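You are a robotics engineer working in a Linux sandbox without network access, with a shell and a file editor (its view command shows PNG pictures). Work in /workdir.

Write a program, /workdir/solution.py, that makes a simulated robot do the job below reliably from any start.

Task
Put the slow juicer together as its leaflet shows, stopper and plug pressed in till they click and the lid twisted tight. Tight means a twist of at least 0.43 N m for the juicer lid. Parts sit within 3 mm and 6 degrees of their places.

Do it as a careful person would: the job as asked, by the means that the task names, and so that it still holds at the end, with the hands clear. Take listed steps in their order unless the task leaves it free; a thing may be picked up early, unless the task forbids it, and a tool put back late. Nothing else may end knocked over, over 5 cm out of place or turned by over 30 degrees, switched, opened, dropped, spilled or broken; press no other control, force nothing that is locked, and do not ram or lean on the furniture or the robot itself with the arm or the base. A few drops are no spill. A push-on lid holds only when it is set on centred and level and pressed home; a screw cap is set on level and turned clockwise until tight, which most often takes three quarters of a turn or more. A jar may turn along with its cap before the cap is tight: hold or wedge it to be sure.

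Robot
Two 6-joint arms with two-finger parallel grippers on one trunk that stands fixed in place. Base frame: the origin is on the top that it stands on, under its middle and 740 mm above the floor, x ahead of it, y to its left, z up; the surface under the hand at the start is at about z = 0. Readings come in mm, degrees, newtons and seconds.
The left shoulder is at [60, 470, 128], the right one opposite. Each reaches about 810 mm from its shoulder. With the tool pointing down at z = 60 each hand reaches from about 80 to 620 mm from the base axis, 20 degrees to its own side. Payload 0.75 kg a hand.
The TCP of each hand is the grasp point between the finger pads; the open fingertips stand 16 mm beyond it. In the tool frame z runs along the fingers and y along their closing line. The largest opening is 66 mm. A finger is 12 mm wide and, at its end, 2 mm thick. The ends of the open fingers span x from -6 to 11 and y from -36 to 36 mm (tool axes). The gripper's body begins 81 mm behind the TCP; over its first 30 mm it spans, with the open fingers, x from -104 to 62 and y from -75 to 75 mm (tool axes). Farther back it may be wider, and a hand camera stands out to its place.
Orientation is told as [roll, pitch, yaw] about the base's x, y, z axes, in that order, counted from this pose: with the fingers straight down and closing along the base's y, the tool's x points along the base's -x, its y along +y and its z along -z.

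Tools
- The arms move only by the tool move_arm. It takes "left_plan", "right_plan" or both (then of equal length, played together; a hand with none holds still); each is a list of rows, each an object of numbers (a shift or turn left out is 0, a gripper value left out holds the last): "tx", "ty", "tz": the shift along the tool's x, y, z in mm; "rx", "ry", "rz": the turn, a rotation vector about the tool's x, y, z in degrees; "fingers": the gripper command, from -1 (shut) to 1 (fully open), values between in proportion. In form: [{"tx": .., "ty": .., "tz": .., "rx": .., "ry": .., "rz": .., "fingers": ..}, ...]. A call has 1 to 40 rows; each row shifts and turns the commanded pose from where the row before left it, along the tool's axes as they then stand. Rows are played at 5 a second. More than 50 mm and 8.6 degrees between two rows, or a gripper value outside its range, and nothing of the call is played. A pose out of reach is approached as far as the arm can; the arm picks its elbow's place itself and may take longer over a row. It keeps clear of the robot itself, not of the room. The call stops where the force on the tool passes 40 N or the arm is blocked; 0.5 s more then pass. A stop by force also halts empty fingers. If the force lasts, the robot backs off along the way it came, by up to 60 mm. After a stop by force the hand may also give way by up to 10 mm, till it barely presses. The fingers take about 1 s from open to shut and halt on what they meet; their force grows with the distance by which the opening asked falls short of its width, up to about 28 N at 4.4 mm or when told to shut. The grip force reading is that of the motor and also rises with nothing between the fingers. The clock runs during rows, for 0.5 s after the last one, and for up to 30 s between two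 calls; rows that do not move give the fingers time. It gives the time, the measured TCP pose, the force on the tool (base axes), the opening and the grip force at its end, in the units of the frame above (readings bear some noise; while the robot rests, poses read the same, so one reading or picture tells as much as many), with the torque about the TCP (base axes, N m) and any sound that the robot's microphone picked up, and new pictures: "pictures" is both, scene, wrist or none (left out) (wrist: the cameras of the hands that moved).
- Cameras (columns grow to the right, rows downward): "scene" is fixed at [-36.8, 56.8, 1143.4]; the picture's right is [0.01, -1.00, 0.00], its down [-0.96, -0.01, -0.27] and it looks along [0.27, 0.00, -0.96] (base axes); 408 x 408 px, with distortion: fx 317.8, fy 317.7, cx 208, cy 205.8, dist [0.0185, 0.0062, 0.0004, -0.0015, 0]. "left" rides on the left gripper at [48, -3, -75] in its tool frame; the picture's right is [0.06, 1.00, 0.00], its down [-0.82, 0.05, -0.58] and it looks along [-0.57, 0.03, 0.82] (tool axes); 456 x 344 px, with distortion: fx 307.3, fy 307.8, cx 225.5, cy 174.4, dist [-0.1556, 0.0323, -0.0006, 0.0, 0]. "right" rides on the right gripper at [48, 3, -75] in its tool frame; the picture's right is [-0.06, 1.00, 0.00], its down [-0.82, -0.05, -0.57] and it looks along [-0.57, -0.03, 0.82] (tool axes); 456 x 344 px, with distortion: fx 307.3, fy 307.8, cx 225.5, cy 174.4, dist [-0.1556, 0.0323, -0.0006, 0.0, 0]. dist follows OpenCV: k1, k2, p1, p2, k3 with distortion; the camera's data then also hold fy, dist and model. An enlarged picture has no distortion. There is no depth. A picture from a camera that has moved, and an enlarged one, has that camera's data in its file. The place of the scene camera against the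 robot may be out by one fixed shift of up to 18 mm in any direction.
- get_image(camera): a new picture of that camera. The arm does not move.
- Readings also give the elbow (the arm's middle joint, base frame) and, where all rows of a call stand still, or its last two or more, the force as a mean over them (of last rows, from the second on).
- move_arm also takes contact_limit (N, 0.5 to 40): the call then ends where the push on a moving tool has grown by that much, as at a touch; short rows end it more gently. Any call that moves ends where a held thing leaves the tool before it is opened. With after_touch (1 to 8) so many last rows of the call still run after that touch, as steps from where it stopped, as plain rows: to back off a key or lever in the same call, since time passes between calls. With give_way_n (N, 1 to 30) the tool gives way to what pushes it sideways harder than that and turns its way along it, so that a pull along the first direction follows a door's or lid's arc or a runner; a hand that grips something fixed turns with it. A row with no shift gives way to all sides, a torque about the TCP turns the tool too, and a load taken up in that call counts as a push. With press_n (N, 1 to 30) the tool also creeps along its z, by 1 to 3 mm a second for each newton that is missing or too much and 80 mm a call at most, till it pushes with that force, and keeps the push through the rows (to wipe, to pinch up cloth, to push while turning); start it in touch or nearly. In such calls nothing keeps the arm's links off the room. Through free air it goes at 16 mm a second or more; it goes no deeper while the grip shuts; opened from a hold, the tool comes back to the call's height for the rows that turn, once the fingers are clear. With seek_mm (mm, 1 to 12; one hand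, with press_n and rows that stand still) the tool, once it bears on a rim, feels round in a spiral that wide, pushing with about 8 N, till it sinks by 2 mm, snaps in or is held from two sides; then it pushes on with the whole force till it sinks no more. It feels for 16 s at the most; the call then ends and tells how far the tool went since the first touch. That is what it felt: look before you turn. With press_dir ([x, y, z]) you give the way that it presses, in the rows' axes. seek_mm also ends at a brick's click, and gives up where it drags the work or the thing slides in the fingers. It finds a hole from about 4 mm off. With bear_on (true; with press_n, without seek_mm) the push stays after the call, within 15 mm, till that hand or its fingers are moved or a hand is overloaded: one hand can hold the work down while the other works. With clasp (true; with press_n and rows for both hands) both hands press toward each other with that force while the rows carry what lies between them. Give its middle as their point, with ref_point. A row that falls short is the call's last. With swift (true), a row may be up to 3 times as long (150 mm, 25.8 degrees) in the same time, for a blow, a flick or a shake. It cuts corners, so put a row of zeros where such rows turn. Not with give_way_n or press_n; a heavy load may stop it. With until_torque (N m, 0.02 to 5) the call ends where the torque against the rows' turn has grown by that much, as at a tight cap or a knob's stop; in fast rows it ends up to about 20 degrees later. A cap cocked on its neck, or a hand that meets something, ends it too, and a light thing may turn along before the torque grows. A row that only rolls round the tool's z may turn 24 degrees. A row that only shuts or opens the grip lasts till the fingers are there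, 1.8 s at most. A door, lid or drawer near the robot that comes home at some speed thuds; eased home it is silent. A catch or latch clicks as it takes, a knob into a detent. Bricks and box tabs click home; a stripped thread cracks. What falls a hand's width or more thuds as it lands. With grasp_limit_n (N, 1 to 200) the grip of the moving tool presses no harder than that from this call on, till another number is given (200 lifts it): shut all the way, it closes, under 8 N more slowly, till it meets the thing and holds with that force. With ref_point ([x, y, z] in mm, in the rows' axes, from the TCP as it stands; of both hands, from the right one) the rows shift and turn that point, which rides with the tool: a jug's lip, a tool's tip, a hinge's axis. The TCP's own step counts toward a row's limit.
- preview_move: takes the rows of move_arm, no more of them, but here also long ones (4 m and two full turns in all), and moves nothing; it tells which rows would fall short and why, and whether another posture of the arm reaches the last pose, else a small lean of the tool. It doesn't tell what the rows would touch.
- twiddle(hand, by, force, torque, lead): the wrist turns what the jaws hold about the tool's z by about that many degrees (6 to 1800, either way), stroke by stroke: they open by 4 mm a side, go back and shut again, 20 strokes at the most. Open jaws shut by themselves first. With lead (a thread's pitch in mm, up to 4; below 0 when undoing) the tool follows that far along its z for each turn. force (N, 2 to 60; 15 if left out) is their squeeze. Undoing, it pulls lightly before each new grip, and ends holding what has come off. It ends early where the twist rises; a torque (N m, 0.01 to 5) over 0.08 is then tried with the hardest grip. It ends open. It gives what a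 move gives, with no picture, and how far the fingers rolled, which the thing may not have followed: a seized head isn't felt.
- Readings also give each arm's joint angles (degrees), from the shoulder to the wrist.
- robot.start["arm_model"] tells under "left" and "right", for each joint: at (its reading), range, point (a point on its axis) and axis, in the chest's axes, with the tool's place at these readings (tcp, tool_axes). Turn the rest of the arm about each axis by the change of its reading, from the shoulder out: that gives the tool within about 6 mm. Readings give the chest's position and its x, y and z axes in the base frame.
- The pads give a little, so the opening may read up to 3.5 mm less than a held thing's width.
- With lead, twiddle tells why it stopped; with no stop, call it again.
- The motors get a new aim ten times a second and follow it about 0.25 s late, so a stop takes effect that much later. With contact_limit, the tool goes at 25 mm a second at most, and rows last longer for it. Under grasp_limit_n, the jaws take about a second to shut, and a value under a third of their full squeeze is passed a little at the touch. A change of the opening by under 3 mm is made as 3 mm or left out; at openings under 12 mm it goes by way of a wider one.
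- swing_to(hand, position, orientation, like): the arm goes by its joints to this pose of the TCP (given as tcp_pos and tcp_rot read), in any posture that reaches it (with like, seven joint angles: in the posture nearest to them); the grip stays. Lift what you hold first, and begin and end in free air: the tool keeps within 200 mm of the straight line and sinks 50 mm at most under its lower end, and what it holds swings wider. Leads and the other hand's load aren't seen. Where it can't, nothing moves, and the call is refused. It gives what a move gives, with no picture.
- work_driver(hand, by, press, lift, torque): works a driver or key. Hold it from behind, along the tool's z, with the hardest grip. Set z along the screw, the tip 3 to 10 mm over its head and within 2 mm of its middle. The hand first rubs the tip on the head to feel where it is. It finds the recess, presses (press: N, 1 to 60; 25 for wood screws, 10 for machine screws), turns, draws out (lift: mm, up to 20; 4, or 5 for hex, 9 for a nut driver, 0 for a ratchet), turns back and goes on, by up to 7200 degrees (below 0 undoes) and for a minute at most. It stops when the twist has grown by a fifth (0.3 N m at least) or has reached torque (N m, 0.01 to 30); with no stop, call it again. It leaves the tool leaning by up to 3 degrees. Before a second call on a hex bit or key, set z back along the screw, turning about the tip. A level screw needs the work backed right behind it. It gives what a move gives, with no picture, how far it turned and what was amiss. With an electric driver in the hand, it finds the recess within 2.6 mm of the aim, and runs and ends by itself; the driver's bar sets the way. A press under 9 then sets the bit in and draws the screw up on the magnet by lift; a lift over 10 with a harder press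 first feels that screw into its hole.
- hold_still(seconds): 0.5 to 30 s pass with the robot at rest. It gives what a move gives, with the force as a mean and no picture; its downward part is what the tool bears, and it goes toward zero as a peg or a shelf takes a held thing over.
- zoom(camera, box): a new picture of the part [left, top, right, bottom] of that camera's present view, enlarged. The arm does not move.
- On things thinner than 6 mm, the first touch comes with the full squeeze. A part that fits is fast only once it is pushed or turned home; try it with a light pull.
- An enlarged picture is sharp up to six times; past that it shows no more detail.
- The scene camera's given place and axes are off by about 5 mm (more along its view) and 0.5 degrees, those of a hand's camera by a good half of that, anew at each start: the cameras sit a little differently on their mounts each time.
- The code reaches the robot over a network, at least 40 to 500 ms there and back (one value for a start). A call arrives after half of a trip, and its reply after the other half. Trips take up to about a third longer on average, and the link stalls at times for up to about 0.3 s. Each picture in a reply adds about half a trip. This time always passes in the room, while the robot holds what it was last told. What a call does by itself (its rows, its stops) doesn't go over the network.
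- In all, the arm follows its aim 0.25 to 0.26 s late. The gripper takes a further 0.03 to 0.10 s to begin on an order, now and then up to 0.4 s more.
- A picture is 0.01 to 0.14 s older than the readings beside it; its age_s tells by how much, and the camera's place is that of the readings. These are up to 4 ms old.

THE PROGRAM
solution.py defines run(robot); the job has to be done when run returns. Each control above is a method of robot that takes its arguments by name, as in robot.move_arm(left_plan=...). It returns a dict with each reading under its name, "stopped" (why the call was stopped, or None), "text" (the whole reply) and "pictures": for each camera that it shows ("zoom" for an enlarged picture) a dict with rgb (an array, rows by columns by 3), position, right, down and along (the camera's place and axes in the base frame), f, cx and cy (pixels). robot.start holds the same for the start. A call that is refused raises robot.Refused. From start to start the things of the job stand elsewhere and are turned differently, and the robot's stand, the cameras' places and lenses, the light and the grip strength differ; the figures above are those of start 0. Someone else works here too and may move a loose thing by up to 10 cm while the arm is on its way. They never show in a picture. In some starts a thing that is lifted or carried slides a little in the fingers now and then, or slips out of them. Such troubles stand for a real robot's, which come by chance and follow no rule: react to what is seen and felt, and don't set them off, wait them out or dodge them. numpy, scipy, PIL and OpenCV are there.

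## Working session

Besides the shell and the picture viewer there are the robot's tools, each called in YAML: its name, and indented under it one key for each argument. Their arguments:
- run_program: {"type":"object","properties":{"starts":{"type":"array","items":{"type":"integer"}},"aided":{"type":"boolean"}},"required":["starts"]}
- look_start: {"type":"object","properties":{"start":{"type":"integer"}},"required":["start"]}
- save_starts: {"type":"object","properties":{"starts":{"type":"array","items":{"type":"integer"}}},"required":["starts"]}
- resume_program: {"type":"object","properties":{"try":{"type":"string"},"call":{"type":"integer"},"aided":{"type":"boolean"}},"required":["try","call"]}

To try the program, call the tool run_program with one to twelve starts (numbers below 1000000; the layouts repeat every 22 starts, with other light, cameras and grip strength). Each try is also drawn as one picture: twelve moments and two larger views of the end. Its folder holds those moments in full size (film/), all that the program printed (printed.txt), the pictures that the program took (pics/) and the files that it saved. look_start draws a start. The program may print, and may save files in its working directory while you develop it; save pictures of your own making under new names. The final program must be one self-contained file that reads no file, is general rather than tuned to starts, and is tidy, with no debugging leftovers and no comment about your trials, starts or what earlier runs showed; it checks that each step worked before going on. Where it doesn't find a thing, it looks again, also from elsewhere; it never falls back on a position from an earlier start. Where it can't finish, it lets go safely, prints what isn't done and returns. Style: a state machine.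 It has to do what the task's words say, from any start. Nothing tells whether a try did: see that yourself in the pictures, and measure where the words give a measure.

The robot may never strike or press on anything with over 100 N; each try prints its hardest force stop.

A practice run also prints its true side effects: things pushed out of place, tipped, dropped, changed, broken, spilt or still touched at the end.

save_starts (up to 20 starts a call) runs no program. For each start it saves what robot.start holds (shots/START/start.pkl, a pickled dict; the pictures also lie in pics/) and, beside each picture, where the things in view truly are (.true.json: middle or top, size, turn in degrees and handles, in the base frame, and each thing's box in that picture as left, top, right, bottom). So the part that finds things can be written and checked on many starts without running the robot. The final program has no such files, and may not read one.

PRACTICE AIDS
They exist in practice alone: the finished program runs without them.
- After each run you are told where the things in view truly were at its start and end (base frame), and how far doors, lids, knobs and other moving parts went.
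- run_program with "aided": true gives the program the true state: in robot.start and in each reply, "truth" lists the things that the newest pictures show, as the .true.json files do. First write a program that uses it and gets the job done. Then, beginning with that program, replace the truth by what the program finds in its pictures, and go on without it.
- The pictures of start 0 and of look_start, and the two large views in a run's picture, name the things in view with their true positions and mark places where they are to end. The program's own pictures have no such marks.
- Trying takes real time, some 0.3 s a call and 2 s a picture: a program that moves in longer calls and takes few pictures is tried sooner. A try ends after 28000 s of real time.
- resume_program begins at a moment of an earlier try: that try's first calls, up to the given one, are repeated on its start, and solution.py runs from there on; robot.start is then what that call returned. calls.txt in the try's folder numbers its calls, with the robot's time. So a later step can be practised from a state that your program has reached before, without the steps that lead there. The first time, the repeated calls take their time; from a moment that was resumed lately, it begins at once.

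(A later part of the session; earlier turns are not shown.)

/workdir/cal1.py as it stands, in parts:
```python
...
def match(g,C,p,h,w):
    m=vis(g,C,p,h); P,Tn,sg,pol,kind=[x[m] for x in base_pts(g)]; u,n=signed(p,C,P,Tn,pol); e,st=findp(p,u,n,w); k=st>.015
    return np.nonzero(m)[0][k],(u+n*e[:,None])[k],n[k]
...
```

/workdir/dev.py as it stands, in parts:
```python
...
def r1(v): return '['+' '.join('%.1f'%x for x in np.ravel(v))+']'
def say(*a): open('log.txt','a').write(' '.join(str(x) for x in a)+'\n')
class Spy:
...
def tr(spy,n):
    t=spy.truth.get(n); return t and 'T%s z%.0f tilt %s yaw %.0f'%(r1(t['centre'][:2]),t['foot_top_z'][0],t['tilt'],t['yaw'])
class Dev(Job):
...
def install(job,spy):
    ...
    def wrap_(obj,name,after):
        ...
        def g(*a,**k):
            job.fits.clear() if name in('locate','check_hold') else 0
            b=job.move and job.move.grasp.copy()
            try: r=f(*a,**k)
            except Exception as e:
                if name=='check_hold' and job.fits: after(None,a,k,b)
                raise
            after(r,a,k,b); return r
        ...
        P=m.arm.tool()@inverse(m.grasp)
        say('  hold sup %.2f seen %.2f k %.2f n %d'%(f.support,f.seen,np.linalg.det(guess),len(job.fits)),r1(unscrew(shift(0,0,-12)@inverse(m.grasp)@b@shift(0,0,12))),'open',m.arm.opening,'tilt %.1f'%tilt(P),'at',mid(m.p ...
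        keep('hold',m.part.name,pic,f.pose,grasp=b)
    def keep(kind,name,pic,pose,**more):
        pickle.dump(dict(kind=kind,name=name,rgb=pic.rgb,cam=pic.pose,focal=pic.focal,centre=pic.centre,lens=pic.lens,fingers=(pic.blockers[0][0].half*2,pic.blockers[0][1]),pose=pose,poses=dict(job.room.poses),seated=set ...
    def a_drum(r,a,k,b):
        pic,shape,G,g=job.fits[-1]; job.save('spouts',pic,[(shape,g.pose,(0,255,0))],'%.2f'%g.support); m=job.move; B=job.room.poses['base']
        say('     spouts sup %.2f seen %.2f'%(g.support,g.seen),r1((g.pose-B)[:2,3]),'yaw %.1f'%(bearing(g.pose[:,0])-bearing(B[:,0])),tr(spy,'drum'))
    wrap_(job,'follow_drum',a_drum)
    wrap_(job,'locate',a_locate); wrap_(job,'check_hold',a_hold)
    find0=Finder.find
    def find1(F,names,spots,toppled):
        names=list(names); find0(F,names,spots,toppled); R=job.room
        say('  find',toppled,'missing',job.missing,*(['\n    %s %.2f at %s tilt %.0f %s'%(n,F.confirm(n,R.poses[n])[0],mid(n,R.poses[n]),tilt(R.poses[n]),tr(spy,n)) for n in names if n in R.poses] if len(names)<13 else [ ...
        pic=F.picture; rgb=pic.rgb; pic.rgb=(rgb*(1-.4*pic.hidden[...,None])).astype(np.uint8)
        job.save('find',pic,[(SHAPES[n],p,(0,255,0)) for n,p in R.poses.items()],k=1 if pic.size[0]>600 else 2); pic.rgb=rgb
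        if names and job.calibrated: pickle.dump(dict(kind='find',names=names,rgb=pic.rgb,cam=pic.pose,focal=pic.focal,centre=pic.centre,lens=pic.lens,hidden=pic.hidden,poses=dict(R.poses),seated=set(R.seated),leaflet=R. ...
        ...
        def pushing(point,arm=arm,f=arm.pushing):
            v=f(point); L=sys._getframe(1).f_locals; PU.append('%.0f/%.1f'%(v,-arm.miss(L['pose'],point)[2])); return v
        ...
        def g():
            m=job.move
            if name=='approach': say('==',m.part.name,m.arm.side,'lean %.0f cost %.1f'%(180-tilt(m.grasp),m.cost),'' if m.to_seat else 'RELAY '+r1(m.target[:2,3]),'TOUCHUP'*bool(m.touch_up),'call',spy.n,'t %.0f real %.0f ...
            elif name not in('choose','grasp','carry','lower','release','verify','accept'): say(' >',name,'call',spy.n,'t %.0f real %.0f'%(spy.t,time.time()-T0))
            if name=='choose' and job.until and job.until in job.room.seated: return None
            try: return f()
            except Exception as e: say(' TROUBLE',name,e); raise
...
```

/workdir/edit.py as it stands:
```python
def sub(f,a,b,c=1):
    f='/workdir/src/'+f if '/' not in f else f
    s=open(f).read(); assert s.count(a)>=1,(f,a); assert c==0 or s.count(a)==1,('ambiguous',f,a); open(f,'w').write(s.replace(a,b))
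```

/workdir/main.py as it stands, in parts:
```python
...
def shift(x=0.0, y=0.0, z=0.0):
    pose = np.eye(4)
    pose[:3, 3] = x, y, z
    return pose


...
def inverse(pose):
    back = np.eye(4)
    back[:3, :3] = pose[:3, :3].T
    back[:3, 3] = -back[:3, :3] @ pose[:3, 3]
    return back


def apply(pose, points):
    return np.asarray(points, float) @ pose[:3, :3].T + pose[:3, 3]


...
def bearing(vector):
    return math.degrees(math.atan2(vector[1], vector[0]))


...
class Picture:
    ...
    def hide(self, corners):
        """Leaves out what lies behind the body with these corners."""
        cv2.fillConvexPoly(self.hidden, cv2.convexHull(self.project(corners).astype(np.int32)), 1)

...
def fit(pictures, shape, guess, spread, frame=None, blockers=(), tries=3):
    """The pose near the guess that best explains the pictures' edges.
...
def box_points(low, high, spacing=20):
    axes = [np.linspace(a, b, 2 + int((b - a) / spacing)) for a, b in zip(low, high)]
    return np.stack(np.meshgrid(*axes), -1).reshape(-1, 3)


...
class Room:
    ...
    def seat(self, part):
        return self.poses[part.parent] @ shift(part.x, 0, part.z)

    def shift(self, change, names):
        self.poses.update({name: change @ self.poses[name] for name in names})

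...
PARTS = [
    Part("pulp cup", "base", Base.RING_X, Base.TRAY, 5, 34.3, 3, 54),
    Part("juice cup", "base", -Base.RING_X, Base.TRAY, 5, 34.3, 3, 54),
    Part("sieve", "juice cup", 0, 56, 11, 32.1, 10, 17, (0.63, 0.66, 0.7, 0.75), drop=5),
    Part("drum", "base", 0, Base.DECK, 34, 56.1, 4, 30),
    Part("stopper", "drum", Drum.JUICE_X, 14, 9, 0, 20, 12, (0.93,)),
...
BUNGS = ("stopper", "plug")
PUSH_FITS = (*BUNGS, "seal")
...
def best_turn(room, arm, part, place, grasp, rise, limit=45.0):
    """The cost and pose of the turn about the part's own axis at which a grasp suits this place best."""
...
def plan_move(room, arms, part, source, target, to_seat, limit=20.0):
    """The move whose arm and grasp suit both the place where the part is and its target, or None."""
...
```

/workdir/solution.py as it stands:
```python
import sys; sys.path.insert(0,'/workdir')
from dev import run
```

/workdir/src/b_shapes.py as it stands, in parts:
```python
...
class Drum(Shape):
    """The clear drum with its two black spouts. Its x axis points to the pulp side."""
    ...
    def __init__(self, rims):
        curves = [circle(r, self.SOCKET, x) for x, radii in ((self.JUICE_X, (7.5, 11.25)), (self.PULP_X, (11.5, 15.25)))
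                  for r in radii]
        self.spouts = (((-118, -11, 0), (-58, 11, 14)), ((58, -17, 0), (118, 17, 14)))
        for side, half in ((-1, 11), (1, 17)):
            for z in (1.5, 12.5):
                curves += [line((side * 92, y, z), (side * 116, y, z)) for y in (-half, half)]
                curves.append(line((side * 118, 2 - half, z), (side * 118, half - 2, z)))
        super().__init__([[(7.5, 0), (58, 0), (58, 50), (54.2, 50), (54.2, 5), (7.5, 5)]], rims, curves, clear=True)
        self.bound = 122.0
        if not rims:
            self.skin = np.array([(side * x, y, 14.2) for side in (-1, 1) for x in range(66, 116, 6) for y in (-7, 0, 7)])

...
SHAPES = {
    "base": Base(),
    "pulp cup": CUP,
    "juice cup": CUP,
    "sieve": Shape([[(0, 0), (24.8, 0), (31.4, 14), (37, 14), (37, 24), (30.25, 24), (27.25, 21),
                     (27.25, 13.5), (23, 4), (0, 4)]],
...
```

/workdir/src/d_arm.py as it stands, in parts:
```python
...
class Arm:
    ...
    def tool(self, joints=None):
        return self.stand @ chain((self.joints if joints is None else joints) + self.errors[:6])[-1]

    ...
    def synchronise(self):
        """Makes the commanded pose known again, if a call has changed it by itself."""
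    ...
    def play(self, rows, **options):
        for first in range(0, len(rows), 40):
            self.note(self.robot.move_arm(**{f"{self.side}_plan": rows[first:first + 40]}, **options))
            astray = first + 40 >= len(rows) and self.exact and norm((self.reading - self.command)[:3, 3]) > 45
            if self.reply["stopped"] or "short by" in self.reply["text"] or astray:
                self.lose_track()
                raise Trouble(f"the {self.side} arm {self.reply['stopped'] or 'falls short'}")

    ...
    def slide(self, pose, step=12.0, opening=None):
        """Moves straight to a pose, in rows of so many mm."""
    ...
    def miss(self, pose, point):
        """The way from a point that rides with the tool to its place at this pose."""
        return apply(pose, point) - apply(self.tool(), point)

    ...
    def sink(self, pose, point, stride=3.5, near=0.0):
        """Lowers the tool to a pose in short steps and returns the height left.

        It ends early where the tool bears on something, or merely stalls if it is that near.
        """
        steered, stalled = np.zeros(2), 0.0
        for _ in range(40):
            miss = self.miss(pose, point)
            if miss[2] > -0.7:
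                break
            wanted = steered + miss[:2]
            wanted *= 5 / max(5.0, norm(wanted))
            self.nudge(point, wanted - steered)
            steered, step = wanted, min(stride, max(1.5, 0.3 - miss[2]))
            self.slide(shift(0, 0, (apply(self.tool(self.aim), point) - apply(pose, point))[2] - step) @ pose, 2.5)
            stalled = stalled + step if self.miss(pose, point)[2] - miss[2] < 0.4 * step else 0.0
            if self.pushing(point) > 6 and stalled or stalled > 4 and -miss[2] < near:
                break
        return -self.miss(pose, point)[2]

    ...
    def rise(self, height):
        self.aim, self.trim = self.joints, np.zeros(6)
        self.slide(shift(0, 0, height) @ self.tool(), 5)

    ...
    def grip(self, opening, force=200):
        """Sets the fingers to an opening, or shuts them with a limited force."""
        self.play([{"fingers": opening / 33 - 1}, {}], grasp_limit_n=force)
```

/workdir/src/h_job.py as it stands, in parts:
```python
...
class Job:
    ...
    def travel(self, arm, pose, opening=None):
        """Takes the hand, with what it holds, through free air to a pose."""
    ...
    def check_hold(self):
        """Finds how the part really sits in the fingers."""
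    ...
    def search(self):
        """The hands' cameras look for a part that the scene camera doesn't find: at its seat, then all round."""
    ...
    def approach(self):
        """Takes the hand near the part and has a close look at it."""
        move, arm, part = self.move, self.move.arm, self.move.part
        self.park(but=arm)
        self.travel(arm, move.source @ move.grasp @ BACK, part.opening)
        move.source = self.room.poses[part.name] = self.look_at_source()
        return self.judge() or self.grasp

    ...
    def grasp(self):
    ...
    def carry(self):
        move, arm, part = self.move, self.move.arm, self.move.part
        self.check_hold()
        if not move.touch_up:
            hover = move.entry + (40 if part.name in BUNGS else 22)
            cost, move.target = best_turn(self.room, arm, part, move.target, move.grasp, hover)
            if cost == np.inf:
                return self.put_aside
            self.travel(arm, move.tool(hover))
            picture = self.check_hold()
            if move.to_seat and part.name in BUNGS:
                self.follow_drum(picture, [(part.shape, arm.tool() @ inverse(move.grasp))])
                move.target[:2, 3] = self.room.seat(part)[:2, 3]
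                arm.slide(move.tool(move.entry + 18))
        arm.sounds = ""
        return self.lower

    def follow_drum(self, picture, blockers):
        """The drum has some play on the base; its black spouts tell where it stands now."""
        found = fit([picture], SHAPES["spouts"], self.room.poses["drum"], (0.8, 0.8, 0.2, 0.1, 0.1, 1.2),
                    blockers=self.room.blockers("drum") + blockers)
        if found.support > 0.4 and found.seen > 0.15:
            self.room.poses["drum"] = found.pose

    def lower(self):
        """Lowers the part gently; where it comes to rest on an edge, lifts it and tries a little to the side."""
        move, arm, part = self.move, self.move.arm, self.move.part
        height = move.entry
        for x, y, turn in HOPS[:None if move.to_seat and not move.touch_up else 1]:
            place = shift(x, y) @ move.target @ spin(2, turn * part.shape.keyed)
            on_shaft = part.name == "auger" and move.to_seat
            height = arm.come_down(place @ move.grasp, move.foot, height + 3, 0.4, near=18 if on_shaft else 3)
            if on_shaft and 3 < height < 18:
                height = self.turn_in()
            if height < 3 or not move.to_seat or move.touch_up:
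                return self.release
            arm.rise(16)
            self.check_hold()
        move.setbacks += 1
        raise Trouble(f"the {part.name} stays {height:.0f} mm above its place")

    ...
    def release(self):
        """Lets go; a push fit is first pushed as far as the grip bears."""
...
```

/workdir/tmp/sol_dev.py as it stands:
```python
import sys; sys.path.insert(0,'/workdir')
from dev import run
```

```bash
cd /workdir; python - <<'E'
import re,glob,collections
H=collections.defaultdict(list)
for f in sorted(glob.glob('runs/030_start*/log.txt')+glob.glob('runs/028_start*/log.txt')):
    part=None
    for l in open(f):
        if l.startswith('=='): part=re.match(r'== (.*?) (left|right)',l)[1]
        if ' P ' not in l or 'come_down' not in l: continue
        seq=[tuple(map(float,t.split('/'))) for t in l.split(' P ')[1].split()]
        held='foot' in l; st=0; P0=None
        for (p0,h0),(p1,h1) in zip(seq,seq[1:]):
            if h1-h0>3 and h0<1: st=0; continue
            step=min(3.5 if held else 5,max(1.5,.3+h0))
            if h0-h1<.4*step:
                if st==0: P0=p0
                st+=step; dp=p1-P0
            else:
                if st: H[(held,part if held else '')].append((round(st,1),dp,h0))
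                st=0
for k,v in H.items(): print(k,len(v),sorted(v,reverse=True)[:7])
E
```

```text
(True, 'juice cup') 12 [(10.5, 6.0, 3.4), (6.2, 7.0, 3.1), (4.9, 7.0, 2.4), (4.6, 5.0, 2.0), (3.5, 4.0, 8.1), (3.5, 4.0, 4.4), (3.5, 3.0, 7.6)]
(True, 'sieve') 4 [(3.5, 2.0, 4.3), (3.5, 1.0, 9.0), (3.5, 0.0, 3.9), (1.8, 3.0, 0.8)]
(False, '') 19 [(5.8, 2.0, 0.9), (5, 2.0, 22.7), (5, 2.0, 20.6), (5, 2.0, 18.6), (5, 2.0, 6.1), (5, 2.0, 4.4), (4.5, 6.0, 0.8)]
(True, 'drum') 7 [(7.0, -1.0, 12.9), (3.5, 2.0, 6.7), (3.5, 1.0, 31.7), (3.5, 0.0, 19.6), (3.5, 0.0, 15.5), (3.5, -1.0, 11.9), (1.5, -1.0, 0.7)]
(True, 'stopper') 8 [(4.1, 0.0, 2.2), (3.9, 2.0, 1.4), (3.5, 3.0, 6.3), (3.5, 2.0, 6.8), (3.5, 1.0, 13.2), (2.4, 0.0, 1.8), (1.9, 0.0, 1.8)]
(True, 'plug') 6 [(7.0, 6.0, 7.8), (3.5, 6.0, 7.7), (2.6, 3.0, 2.1), (2.4, 2.0, 1.7), (2.4, 1.0, 1.9), (1.6, 1.0, 1.1)]
(True, 'cage') 7 [(3.5, 2.0, 10.9), (3.5, 2.0, 9.8), (3.5, 2.0, 1.3), (3.5, 1.0, 39.4), (3.5, 1.0, 29.0), (3.5, -1.0, 2.5), (1.7, 0.0, 1.1)]
(True, 'strainer') 6 [(3.5, 1.0, 2.2), (3.5, 0.0, 48.5), (3.5, -1.0, 43.2), (3.5, -1.0, 28.2), (3.5, -1.0, 16.4), (2.6, 0.0, 1.3)]
(True, 'lid') 3 [(3.5, 0.0, 3.0), (3.5, -1.0, 2.5), (3.5, -2.0, 11.0)]
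(True, 'seal') 3 [(7.0, 7.0, 5.0), (7.0, 7.0, 3.3), (3.5, 1.0, 2.4)]
(True, 'auger') 3 [(3.5, 1.0, 51.2), (3.5, 1.0, 16.1), (3.5, -1.0, 29.6)]
(True, 'hopper') 1 [(3.5, 5.0, 11.9)]
(True, 'pulp cup') 1 [(1.5, -3.0, 2.1)]
```

```bash
cd /workdir; python - <<'E'
from edit import sub
sub('b_shapes.py','((self.JUICE_X, (7.5, 11.25)), (self.PULP_X, (11.5, 15.25)))','((self.JUICE_X, (7.6, 11.3)), (self.PULP_X, (11.3, 15.0)))')
sub('b_shapes.py','''        self.spouts = (((-118, -11, 0), (-58, 11, 14)), ((58, -17, 0), (118, 17, 14)))
        for side, half in ((-1, 11), (1, 17)):
            for z in (1.5, 12.5):''','''        self.spouts = (((-118, -11.5, 0), (-58, 11.5, 14)), ((58, -17.2, 0), (118, 17.2, 14)))
        for side, half in ((-1, 11.5), (1, 17.2)):
            for z in (1.5, 12.5):''')
sub('d_arm.py','''            if self.pushing(point) > 6 and stalled or stalled > 4 and -miss[2] < near:''','''            if self.pushing(point) > 6 and stalled or stalled > (4 if -miss[2] < near else 10):''')
sub('h_job.py','''            hover = move.entry + (40 if part.name in BUNGS else 22)
            cost, move.target = best_turn(self.room, arm, part, move.target, move.grasp, hover)
            if cost == np.inf:
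                return self.put_aside
            self.travel(arm, move.tool(hover))
            picture = self.check_hold()
            if move.to_seat and part.name in BUNGS:
                self.follow_drum(picture, [(part.shape, arm.tool() @ inverse(move.grasp))])
                move.target[:2, 3] = self.room.seat(part)[:2, 3]
                arm.slide(move.tool(move.entry + 18))
        arm.sounds = ""
        return self.lower

    def follow_drum(self, picture, blockers):
        """The drum has some play on the base; its black spouts tell where it stands now."""
        found = fit([picture], SHAPES["spouts"], self.room.poses["drum"], (0.8, 0.8, 0.2, 0.1, 0.1, 1.2),
                    blockers=self.room.blockers("drum") + blockers)
        if found.support > 0.4 and found.seen > 0.15:
            self.room.poses["drum"] = found.pose
''','''            cost, move.target = best_turn(self.room, arm, part, move.target, move.grasp, move.entry + 22)
            if cost == np.inf:
                return self.put_aside
            if move.to_seat and part.name in BUNGS:
                self.find_socket()
            else:
                self.travel(arm, move.tool(move.entry + 22))
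                self.check_hold()
        arm.sounds = ""
        return self.lower

    def find_socket(self):
        """The drum has some play on the base, so the camera looks past the held bung to see where its socket is."""
        room, move, arm, part = self.room, self.move, self.move.arm, self.move.part
        pose = move.tool()
        pose[:3, 3] = apply(room.poses["drum"], (part.x, 0, Drum.SOCKET)) - pose[:3, :3] @ (10, 0, 76)
        self.travel(arm, pose)
        picture = self.check_hold()
        picture.hide(apply(room.poses["drum"], box_points(*np.multiply(((-50, -25, 0), (-125, 25, 45)),
                                                                       (np.sign(part.x), 1, 1)), 200)))
        found = fit([picture], SHAPES["spouts"], room.poses["drum"], (1.2, 1.2, 0.2, 0.1, 0.1, 1.2),
                    blockers=room.blockers("drum") + [(part.shape, arm.tool() @ inverse(move.grasp))])
        if found.support > 0.4 and found.seen > 0.15:
            room.poses["drum"] = found.pose
        move.target[:2, 3] = room.seat(part)[:2, 3]
        arm.slide(move.tool(move.entry + 38))
        arm.slide(move.tool(move.entry + 18))
''')
sub('h_job.py','''            if height < 3 or not move.to_seat or move.touch_up:''','''            if height < (6 if part.name in PUSH_FITS else 3) or not move.to_seat or move.touch_up:''')
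sub('./dev.py',"wrap_(job,'follow_drum',a_drum)","wrap_(job,'find_socket',a_drum)")
sub('./dev.py',"'yaw %.1f'%(bearing(g.pose[:,0])-bearing(B[:,0])),tr(spy,'drum'))","'yaw %.1f'%(bearing(g.pose[:,0])-bearing(B[:,0])),'socket',r1(apply(job.C,m.target[:3,3])[:2]),tr(spy,'drum'))")
E
python - <<'E'
from edit import sub
sub('h_job.py','''        picture.hide(apply(room.poses["drum"], box_points(*np.multiply(((-50, -25, 0), (-125, 25, 45)),
                                                                       (np.sign(part.x), 1, 1)), 200)))
''','''        picture.hide(apply(room.poses["drum"] @ shift(-1.1 * part.x), box_points((-38, -25, 0), (38, 25, 45))))
''')
E
./build.sh; python lint.py | tail -3; cat > exp10.py <<'E'
from dev import *
import dataclasses
def run(robot):
    import dev; dev.T0=time.time()
    spy=Spy(robot); job=spy.job=Dev(spy); job.C=np.eye(4); job.until='juice cup'; install(job,spy); job.run()
    sv=PARTS[2]; room=job.room
    for k,(drop,pre) in enumerate([(1,0),(1,5),(5,5),(-1,0)]*3):
        part=dataclasses.replace(sv,drop=drop)
        t=spy.truth['juice cup']; room.poses['juice cup'][:2,3]=apply(inverse(job.C),t['centre'])[:2]
        m=job.move=plan_move(room,job.arms[:1],part,room.poses['sieve'],shift(0,0,drop)@room.seat(part),True,40)
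        if m is None: m=job.move=plan_move(room,job.arms,part,room.poses['sieve'],shift(0,0,drop)@room.seat(part),True,40)
        try:
            job.judge=lambda:None
            job.approach(); job.grasp(); t=spy.truth['juice cup']; room.poses['juice cup'][:2,3]=apply(inverse(job.C),t['centre'])[:2]; m.target[:2,3]=room.seat(part)[:2,3]
            job.carry(); job.lower(); a=(tr(spy,'sieve'),tr(spy,'juice cup'))
            if pre: m.arm.play([{'fingers':-1},{},{},{},{}],grasp_limit_n=pre); a+=('PRE',tr(spy,'sieve'),m.arm.opening)
            job.release(); say('####',drop,pre,'yaxis',r1(m.arm.tool()[:2,1]*np.sign(m.grasp[1,3])),*a,'->',tr(spy,'sieve'),tr(spy,'juice cup'))
            del room.poses['sieve']; job.search()
        except Trouble as e:
            say('TROUBLE',e); m.arm.synchronise(); m.arm.grip(30); m.holding=False; m.arm.rise(40); room.poses.pop('sieve',0); job.search()
E
printf "import sys; sys.path.insert(0,'/workdir')\nfrom exp10 import run\n" > solution.py
```

```text
unused globals set()
unused attrs set()
long []
```

run_program:
  starts: [2,3]
  aided: true

```text
start 2: the program ran to its end; ended at 1003 s after 537 calls; force stops 0; side effects: none; picture: runs/031_start2/film.png
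truly, at the start (base frame, mm): juicer base middle [370.0, -70.0, 69.0], turned -90.0 degrees; juice cup middle [185.0, -383.0, 35.0], turned 1.0 degrees; pulp cup middle [291.0, -330.0, 35.0], turned 14.0 degrees; foam sieve middle [221.0, -174.0, 12.0], turned -157.0 degrees; juicer drum middle [525.0, 190.0, 25.0], turned -90.0 degrees; shaft seal middle [518.0, -45.0, 5.0], turned -54.0 degrees; wiper cage middle [457.0, -325.0, 28.0], turned -94.0 degrees; juice strainer middle [636.0, -415.0, 33.0], turned 118.0 degrees; juicer auger middle [493.0, -447.0, 35.0], turned -176.0 degrees; feed hopper middle [525.0, -200.0, 18.0], turned -90.0 degrees; food pusher middle [104.0, 69.0, 40.0], turned -53.0 degrees; drip stopper middle [498.0, -106.0, 11.0], turned 148.0 degrees; pulp plug middle [237.0, -11.0, 11.0], turned -87.0 degrees; juicer lid middle [346.0, 214.0, 46.0], turned 169.0 degrees; locking bone middle [285.0, 480.0, 11.0], turned -90.0 degrees; puzzle slider middle [375.0, 480.0, 14.0], turned -90.0 degrees
truly, at the end (base frame, mm): juicer base middle [370.0, -70.0, 69.0], turned -90.0 degrees; juice cup middle [369.0, 61.0, 47.0], turned 90.0 degrees; pulp cup middle [369.0, -203.0, 47.0], turned 14.0 degrees; foam sieve middle [370.0, 60.0, 80.0], turned 167.0 degrees; juicer drum middle [525.0, 190.0, 25.0], turned -90.0 degrees; shaft seal middle [518.0, -45.0, 5.0], turned -54.0 degrees; wiper cage middle [457.0, -325.0, 28.0], turned -94.0 degrees; juice strainer middle [636.0, -415.0, 33.0], turned 118.0 degrees; juicer auger middle [493.0, -447.0, 35.0], turned -176.0 degrees; feed hopper middle [525.0, -200.0, 18.0], turned -90.0 degrees; food pusher middle [104.0, 69.0, 40.0], turned -53.0 degrees; drip stopper middle [498.0, -106.0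, 11.0], turned 148.0 degrees; pulp plug middle [237.0, -11.0, 11.0], turned -87.0 degrees; juicer lid middle [346.0, 214.0, 46.0], turned 169.0 degrees; feeder cover middle [200.0, -715.0, 15.0], turned -90.0 degrees; nectar basin middle [200.0, -950.0, 34.0], turned -90.0 degrees
Not done: the sieve is not in its place.
Not done: the drum is not in its place.
Not done: the stopper is not in its place.
Not done: the plug is not in its place.
Not done: the seal is not in its place.
Not done: the cage is not in its place.
Not done: the strainer is not in its place.
Not done: the auger is not in its place.
Not done: the lid is not in its place.
Not done: the hopper is not in its place.
Not done: the pusher is not in its place.

start 3: the program ran to its end; ended at 1141 s after 548 calls; force stops 0; side effects: none; picture: runs/031_start3/film.png
truly, at the start (base frame, mm): juicer base middle [320.0, -70.0, 69.0], turned -90.0 degrees; juice cup middle [240.0, -371.0, 35.0], turned -180.0 degrees; pulp cup middle [206.0, -481.0, 35.0], turned 88.0 degrees; foam sieve middle [105.0, -225.0, 12.0], turned -63.0 degrees; juicer drum middle [475.0, 190.0, 25.0], turned -90.0 degrees; shaft seal middle [118.0, -92.0, 5.0], turned 66.0 degrees; wiper cage middle [424.0, -326.0, 28.0], turned 3.0 degrees; juice strainer middle [575.0, -385.0, 33.0], turned -132.0 degrees; juicer auger middle [402.0, -435.0, 35.0], turned 162.0 degrees; feed hopper middle [467.0, -201.0, 18.0], turned -84.0 degrees; food pusher middle [187.0, -2.0, 40.0], turned 159.0 degrees; drip stopper middle [360.0, 177.0, 11.0], turned 73.0 degrees; pulp plug middle [107.0, -341.0, 11.0], turned -76.0 degrees; juicer lid middle [140.0, 125.0, 46.0], turned -99.0 degrees; puzzle slider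 middle [325.0, 480.0, 14.0], turned -90.0 degrees; locking bone middle [235.0, 480.0, 11.0], turned -90.0 degrees
truly, at the end (base frame, mm): juicer base middle [320.0, -70.0, 69.0], turned -90.0 degrees; juice cup middle [318.0, 60.0, 47.0], turned -119.0 degrees; pulp cup middle [320.0, -202.0, 47.0], turned 133.0 degrees; foam sieve middle [319.0, 60.0, 80.0], turned -12.0 degrees; juicer drum middle [475.0, 190.0, 25.0], turned -90.0 degrees; shaft seal middle [118.0, -92.0, 5.0], turned 66.0 degrees; wiper cage middle [424.0, -326.0, 28.0], turned 3.0 degrees; juice strainer middle [575.0, -385.0, 33.0], turned -132.0 degrees; juicer auger middle [402.0, -435.0, 35.0], turned 162.0 degrees; feed hopper middle [467.0, -201.0, 18.0], turned -84.0 degrees; food pusher middle [187.0, -2.0, 40.0], turned 159.0 degrees; drip stopper middle [360.0, 177.0, 11.0], turned 73.0 degrees; pulp plug middle [107.0, -341.0, 11.0], turned -76.0 degrees; juicer lid middle [140.0, 125.0, 46.0], turned -99.0 degrees; feeder leaflet middle [429.0, -950.0, 133.0], turned -90.0 degrees; feeder cover middle [150.0, -715.0, 15.0], turned -90.0 degrees
approach: the pulp cup is not where it was
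choose: no arm can take the pulp cup
choose: no arm can take the pulp cup
Not done: the sieve is not in its place.
Not done: the drum is not in its place.
Not done: the stopper is not in its place.
Not done: the plug is not in its place.
Not done: the seal is not in its place.
Not done: the cage is not in its place.
Not done: the strainer is not in its place.
Not done: the auger is not in its place.
Not done: the lid is not in its place.
Not done: the hopper is not in its place.
Not done: the pusher is not in its place.
```

```bash
cd /workdir; cp tmp/sol_dev.py solution.py; for s in 2 3; do grep -E '####|TROUBLE' runs/031_start$s/log.txt | sed -e 's/ yaw -*[0-9]*//g; s/\.0//g; s/tilt /t/g; s/T\[/[/g'; echo; done
```

```text
#### 1 0 yaxis [-0.9 0.4] [369 62] z71 t0 [369 62] z12 t0 -> [370 62] z68 t0 [369 62] z12 t0
#### 1 5 yaxis [-1 0.2] [368 60] z72 t1 [367 60] z12 t0 PRE [368 61] z71 t1 7.8 -> [368 60] z68 t0 [367 60] z12 t0
#### 5 5 yaxis [-1 0.3] [368 58] z74 t0 [368 60] z12 t0 PRE [368 58] z74 t0 7.8 -> [369 60] z68 t0 [368 60] z12 t0
#### -1 0 yaxis [-1 0.2] [368 59] z69 t0 [366 60] z12 t1 -> [368 60] z68 t0 [367 60] z12 t0
#### 1 0 yaxis [-1 0.3] [369 59] z68 t1 [367 60] z12 t1 -> [368 60] z68 t0 [367 60] z12 t0
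#### 1 5 yaxis [-1 0.2] [368 60] z68 t1 [367 60] z12 t0 PRE [368 60] z68 t2 7.8 -> [368 62] z68 t0 [367 62] z12 t0
#### 5 5 yaxis [-1 0.3] [367 58] z74 t1 [367 60] z12 t0 PRE [367 58] z69 t1 6.2 -> [368 59] z68 t0 [367 60] z12 t0
#### -1 0 yaxis [-1 0.2] [368 59] z68 t1 [367 59] z12 t2 -> [368 60] z68 t0 [367 60] z12 t0
#### 1 0 yaxis [-0.9 0.4] [365 60] z71 t1 [367 60] z12 t1 -> [367 60] z68 t0 [367 60] z12 t0
#### 1 5 yaxis [-1 0.3] [367 58] z69 t1 [366 60] z11 t2 PRE [367 59] z69 t1 6.2 -> [368 60] z68 t0 [367 60] z12 t0
#### 5 5 yaxis [-1 0.2] [368 58] z74 t1 [368 60] z12 t0 PRE [368 58] z74 t1 7.8 -> [369 59] z68 t0 [368 60] z12 t0
#### -1 0 yaxis [-1 0.2] [368 59] z68 t1 [367 60] z12 t1 -> [370 60] z68 t0 [369 61] z12 t0

 TROUBLE approach the pulp cup is not where it was
 TROUBLE choose no arm can take the pulp cup
 TROUBLE choose no arm can take the pulp cup
#### 1 0 yaxis [-1 -0.1] [319 60] z68 t1 [317 60] z12 t1 -> [320 61] z68 t0 [318 61] z12 t0
#### 1 5 yaxis [1 -0.3] [319 59] z68 t1 [320 59] z12 t1 PRE [318 58] z68 t1 7.7 -> [319 60] z68 t0 [320 60] z12 t0
#### 5 5 yaxis [-0.9 -0.4] [319 59] z74 t1 [319 60] z12 t0 PRE [319 59] z74 t1 7 -> [319 60] z68 t0 [319 60] z12 t0
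#### -1 0 yaxis [-1 -0.3] [319 60] z68 t1 [317 60] z12 t1 -> [319 61] z68 t0 [318 60] z12 t0
#### 1 0 yaxis [-1 -0.1] [318 59] z68 t2 [317 59] z11 t2 -> [319 60] z68 t0 [318 60] z12 t0
#### 1 5 yaxis [-1 -0.1] [320 59] z70 t1 [319 59] z12 t0 PRE [320 58] z70 t1 7.4 -> [320 59] z68 t0 [319 59] z12 t0
#### 5 5 yaxis [-0.9 -0.4] [319 58] z74 t1 [319 59] z12 t0 PRE [319 58] z74 t1 7.6 -> [320 59] z68 t0 [319 59] z12 t0
#### -1 0 yaxis [-1 -0.3] [318 59] z68 t3 [317 59] z11 t3 -> [319 61] z68 t0 [318 60] z12 t0
#### 1 0 yaxis [-1 -0.3] [318 58] z70 t1 [318 59] z12 t1 -> [319 59] z68 t0 [318 59] z12 t0
#### 1 5 yaxis [-1 -0.2] [318 58] z70 t1 [318 59] z12 t0 PRE [317 57] z69 t1 7.7 -> [319 59] z68 t0 [318 59] z12 t0
#### 5 5 yaxis [-0.9 -0.3] [318 60] z69 t1 [318 59] z12 t1 PRE [317 60] z69 t2 7.7 -> [318 60] z68 t0 [317 60] z12 t0
#### -1 0 yaxis [-1 -0.3] [318 59] z68 t1 [317 59] z11 t2 -> [319 60] z68 t0 [318 60] z12 t0
```

```bash
cd /workdir
sed -n 1,32p runs/031_start3/log.txt | cut -c1-200
```

```text
 > survey call 0 t 0 real 0
  find False missing []
 > calibrate call 11 t 11 real 34
 > survey call 11 t 11 real 34
  find True missing []
== pulp cup right lean 0 cost 0.0   call 18 t 11 real 53
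    [19] MOVED pulp cup [206.0 -481.0 35.0] [273.0 -459.0 35.0] 0
  look pulp cup FAILED sup 0.16 seen 0.59 col 0.12 [7.4 -5.0 -0.6] at [218.5 -485.6] z-0.6 tilt 0.5 T[273.0 -459.0] z0 tilt 0 yaw 89
 TROUBLE approach the pulp cup is not where it was
 > recover call 20 t 50 real 58
 > survey call 20 t 50 real 58
  find True missing [] 
    pulp cup 0.74 at [-44.2 -477.1] z33.0 tilt 88 T[273.0 -459.0] z0 tilt 0 yaw 89
 TROUBLE choose no arm can take the pulp cup
 > recover call 29 t 59 real 77
 > survey call 29 t 59 real 77
  find True missing [] 
    pulp cup 0.72 at [-44.2 -477.1] z33.0 tilt 88 T[273.0 -459.0] z0 tilt 0 yaw 89
 TROUBLE choose no arm can take the pulp cup
 > recover call 38 t 82 real 100
 > survey call 38 t 82 real 100
  find True missing [] 
    pulp cup 0.62 at [278.0 -458.5] z-0.0 tilt 0 T[273.0 -459.0] z0 tilt 0 yaw 89
== pulp cup right lean 0 cost 0.0   call 47 t 103 real 119
  look pulp cup  sup 0.89 seen 0.45 col 0.39 [-5.5 0.6 -0.8] at [272.6 -458.1] z-0.8 tilt 0.3 T[273.0 -459.0] z0 tilt 0 yaw 89
  look pulp cup  sup 0.92 seen 0.43 col 0.32 [0.4 -0.1 -0.0] at [272.9 -458.1] z-0.8 tilt 0.2 T[273.0 -459.0] z0 tilt 0 yaw 89
   [58] come_down [-0.4 0.3 -0.3] P -11/3.3 -4/-0.8 -8/14.9 -9/9.7 -9/5.7 -10/-0.3
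    [59] MOVED pulp cup [273.0 -459.0 35.0] [271.0 -460.0 35.0] 0
  hold sup 0.95 seen 0.27 k 1.00 n 1 [0.2 -0.9 0.2 1.4 0.2 -1.7] open 4.0 tilt 1.6 at [268.6 -459.3] z25.2 T[269.0 -460.0] z25 tilt 2 yaw 91
  hold sup 0.92 seen 0.27 k 1.00 n 1 [0.0 -0.0 0.0 0.3 0.1 0.2] open 4.0 tilt 0.9 at [316.1 -201.8] z35.3 T[316.0 -202.0] z35 tilt 1 yaw 134
   [74] come_down  0.1 foot [0.5 0.2 0.1] tilt 0.3 [1.6 0.7 7.3] 4.0 P -4/2.7 -4/-0.7 -4/4.5 -3/0.7 -3/0.1
  look pulp cup  sup 0.93 seen 0.45 col 0.43 [-0.3 0.4 -0.9] at [319.8 -201.6] z11.1 tilt 0.2 T[320.0 -202.0] z12 tilt 0 yaw 133
```

```bash
cd /workdir && ls && wc -l src/*.py
```

```text
__pycache__
brief.py
build.sh
cal1.py
cal2.py
cal3.py
dbg.py
dev.py
edge.py
edit.py
exp1.py
exp10.py
exp2.py
exp3.py
exp4.py
exp5.py
exp6.py
exp7.py
exp8.py
exp9.py
geo1.py
geo2.py
geo3.py
geo4.py
geo5.py
kin.py
lint.py
main.py
mont.py
pics
runs
shots
solution.py
src
start0
t_base.py
t_col.py
t_col2.py
t_det.py
t_det2.py
t_drum.py
t_hold.py
t_look.py
t_mos.py
t_plan.py
t_route.py
t_sock.py
tmp
   92 src/a_maths.py
  228 src/b_shapes.py
  218 src/c_vision.py
  244 src/d_arm.py
  128 src/e_room.py
  205 src/f_parts.py
  155 src/g_scene.py
  526 src/h_job.py
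 1796 total
```

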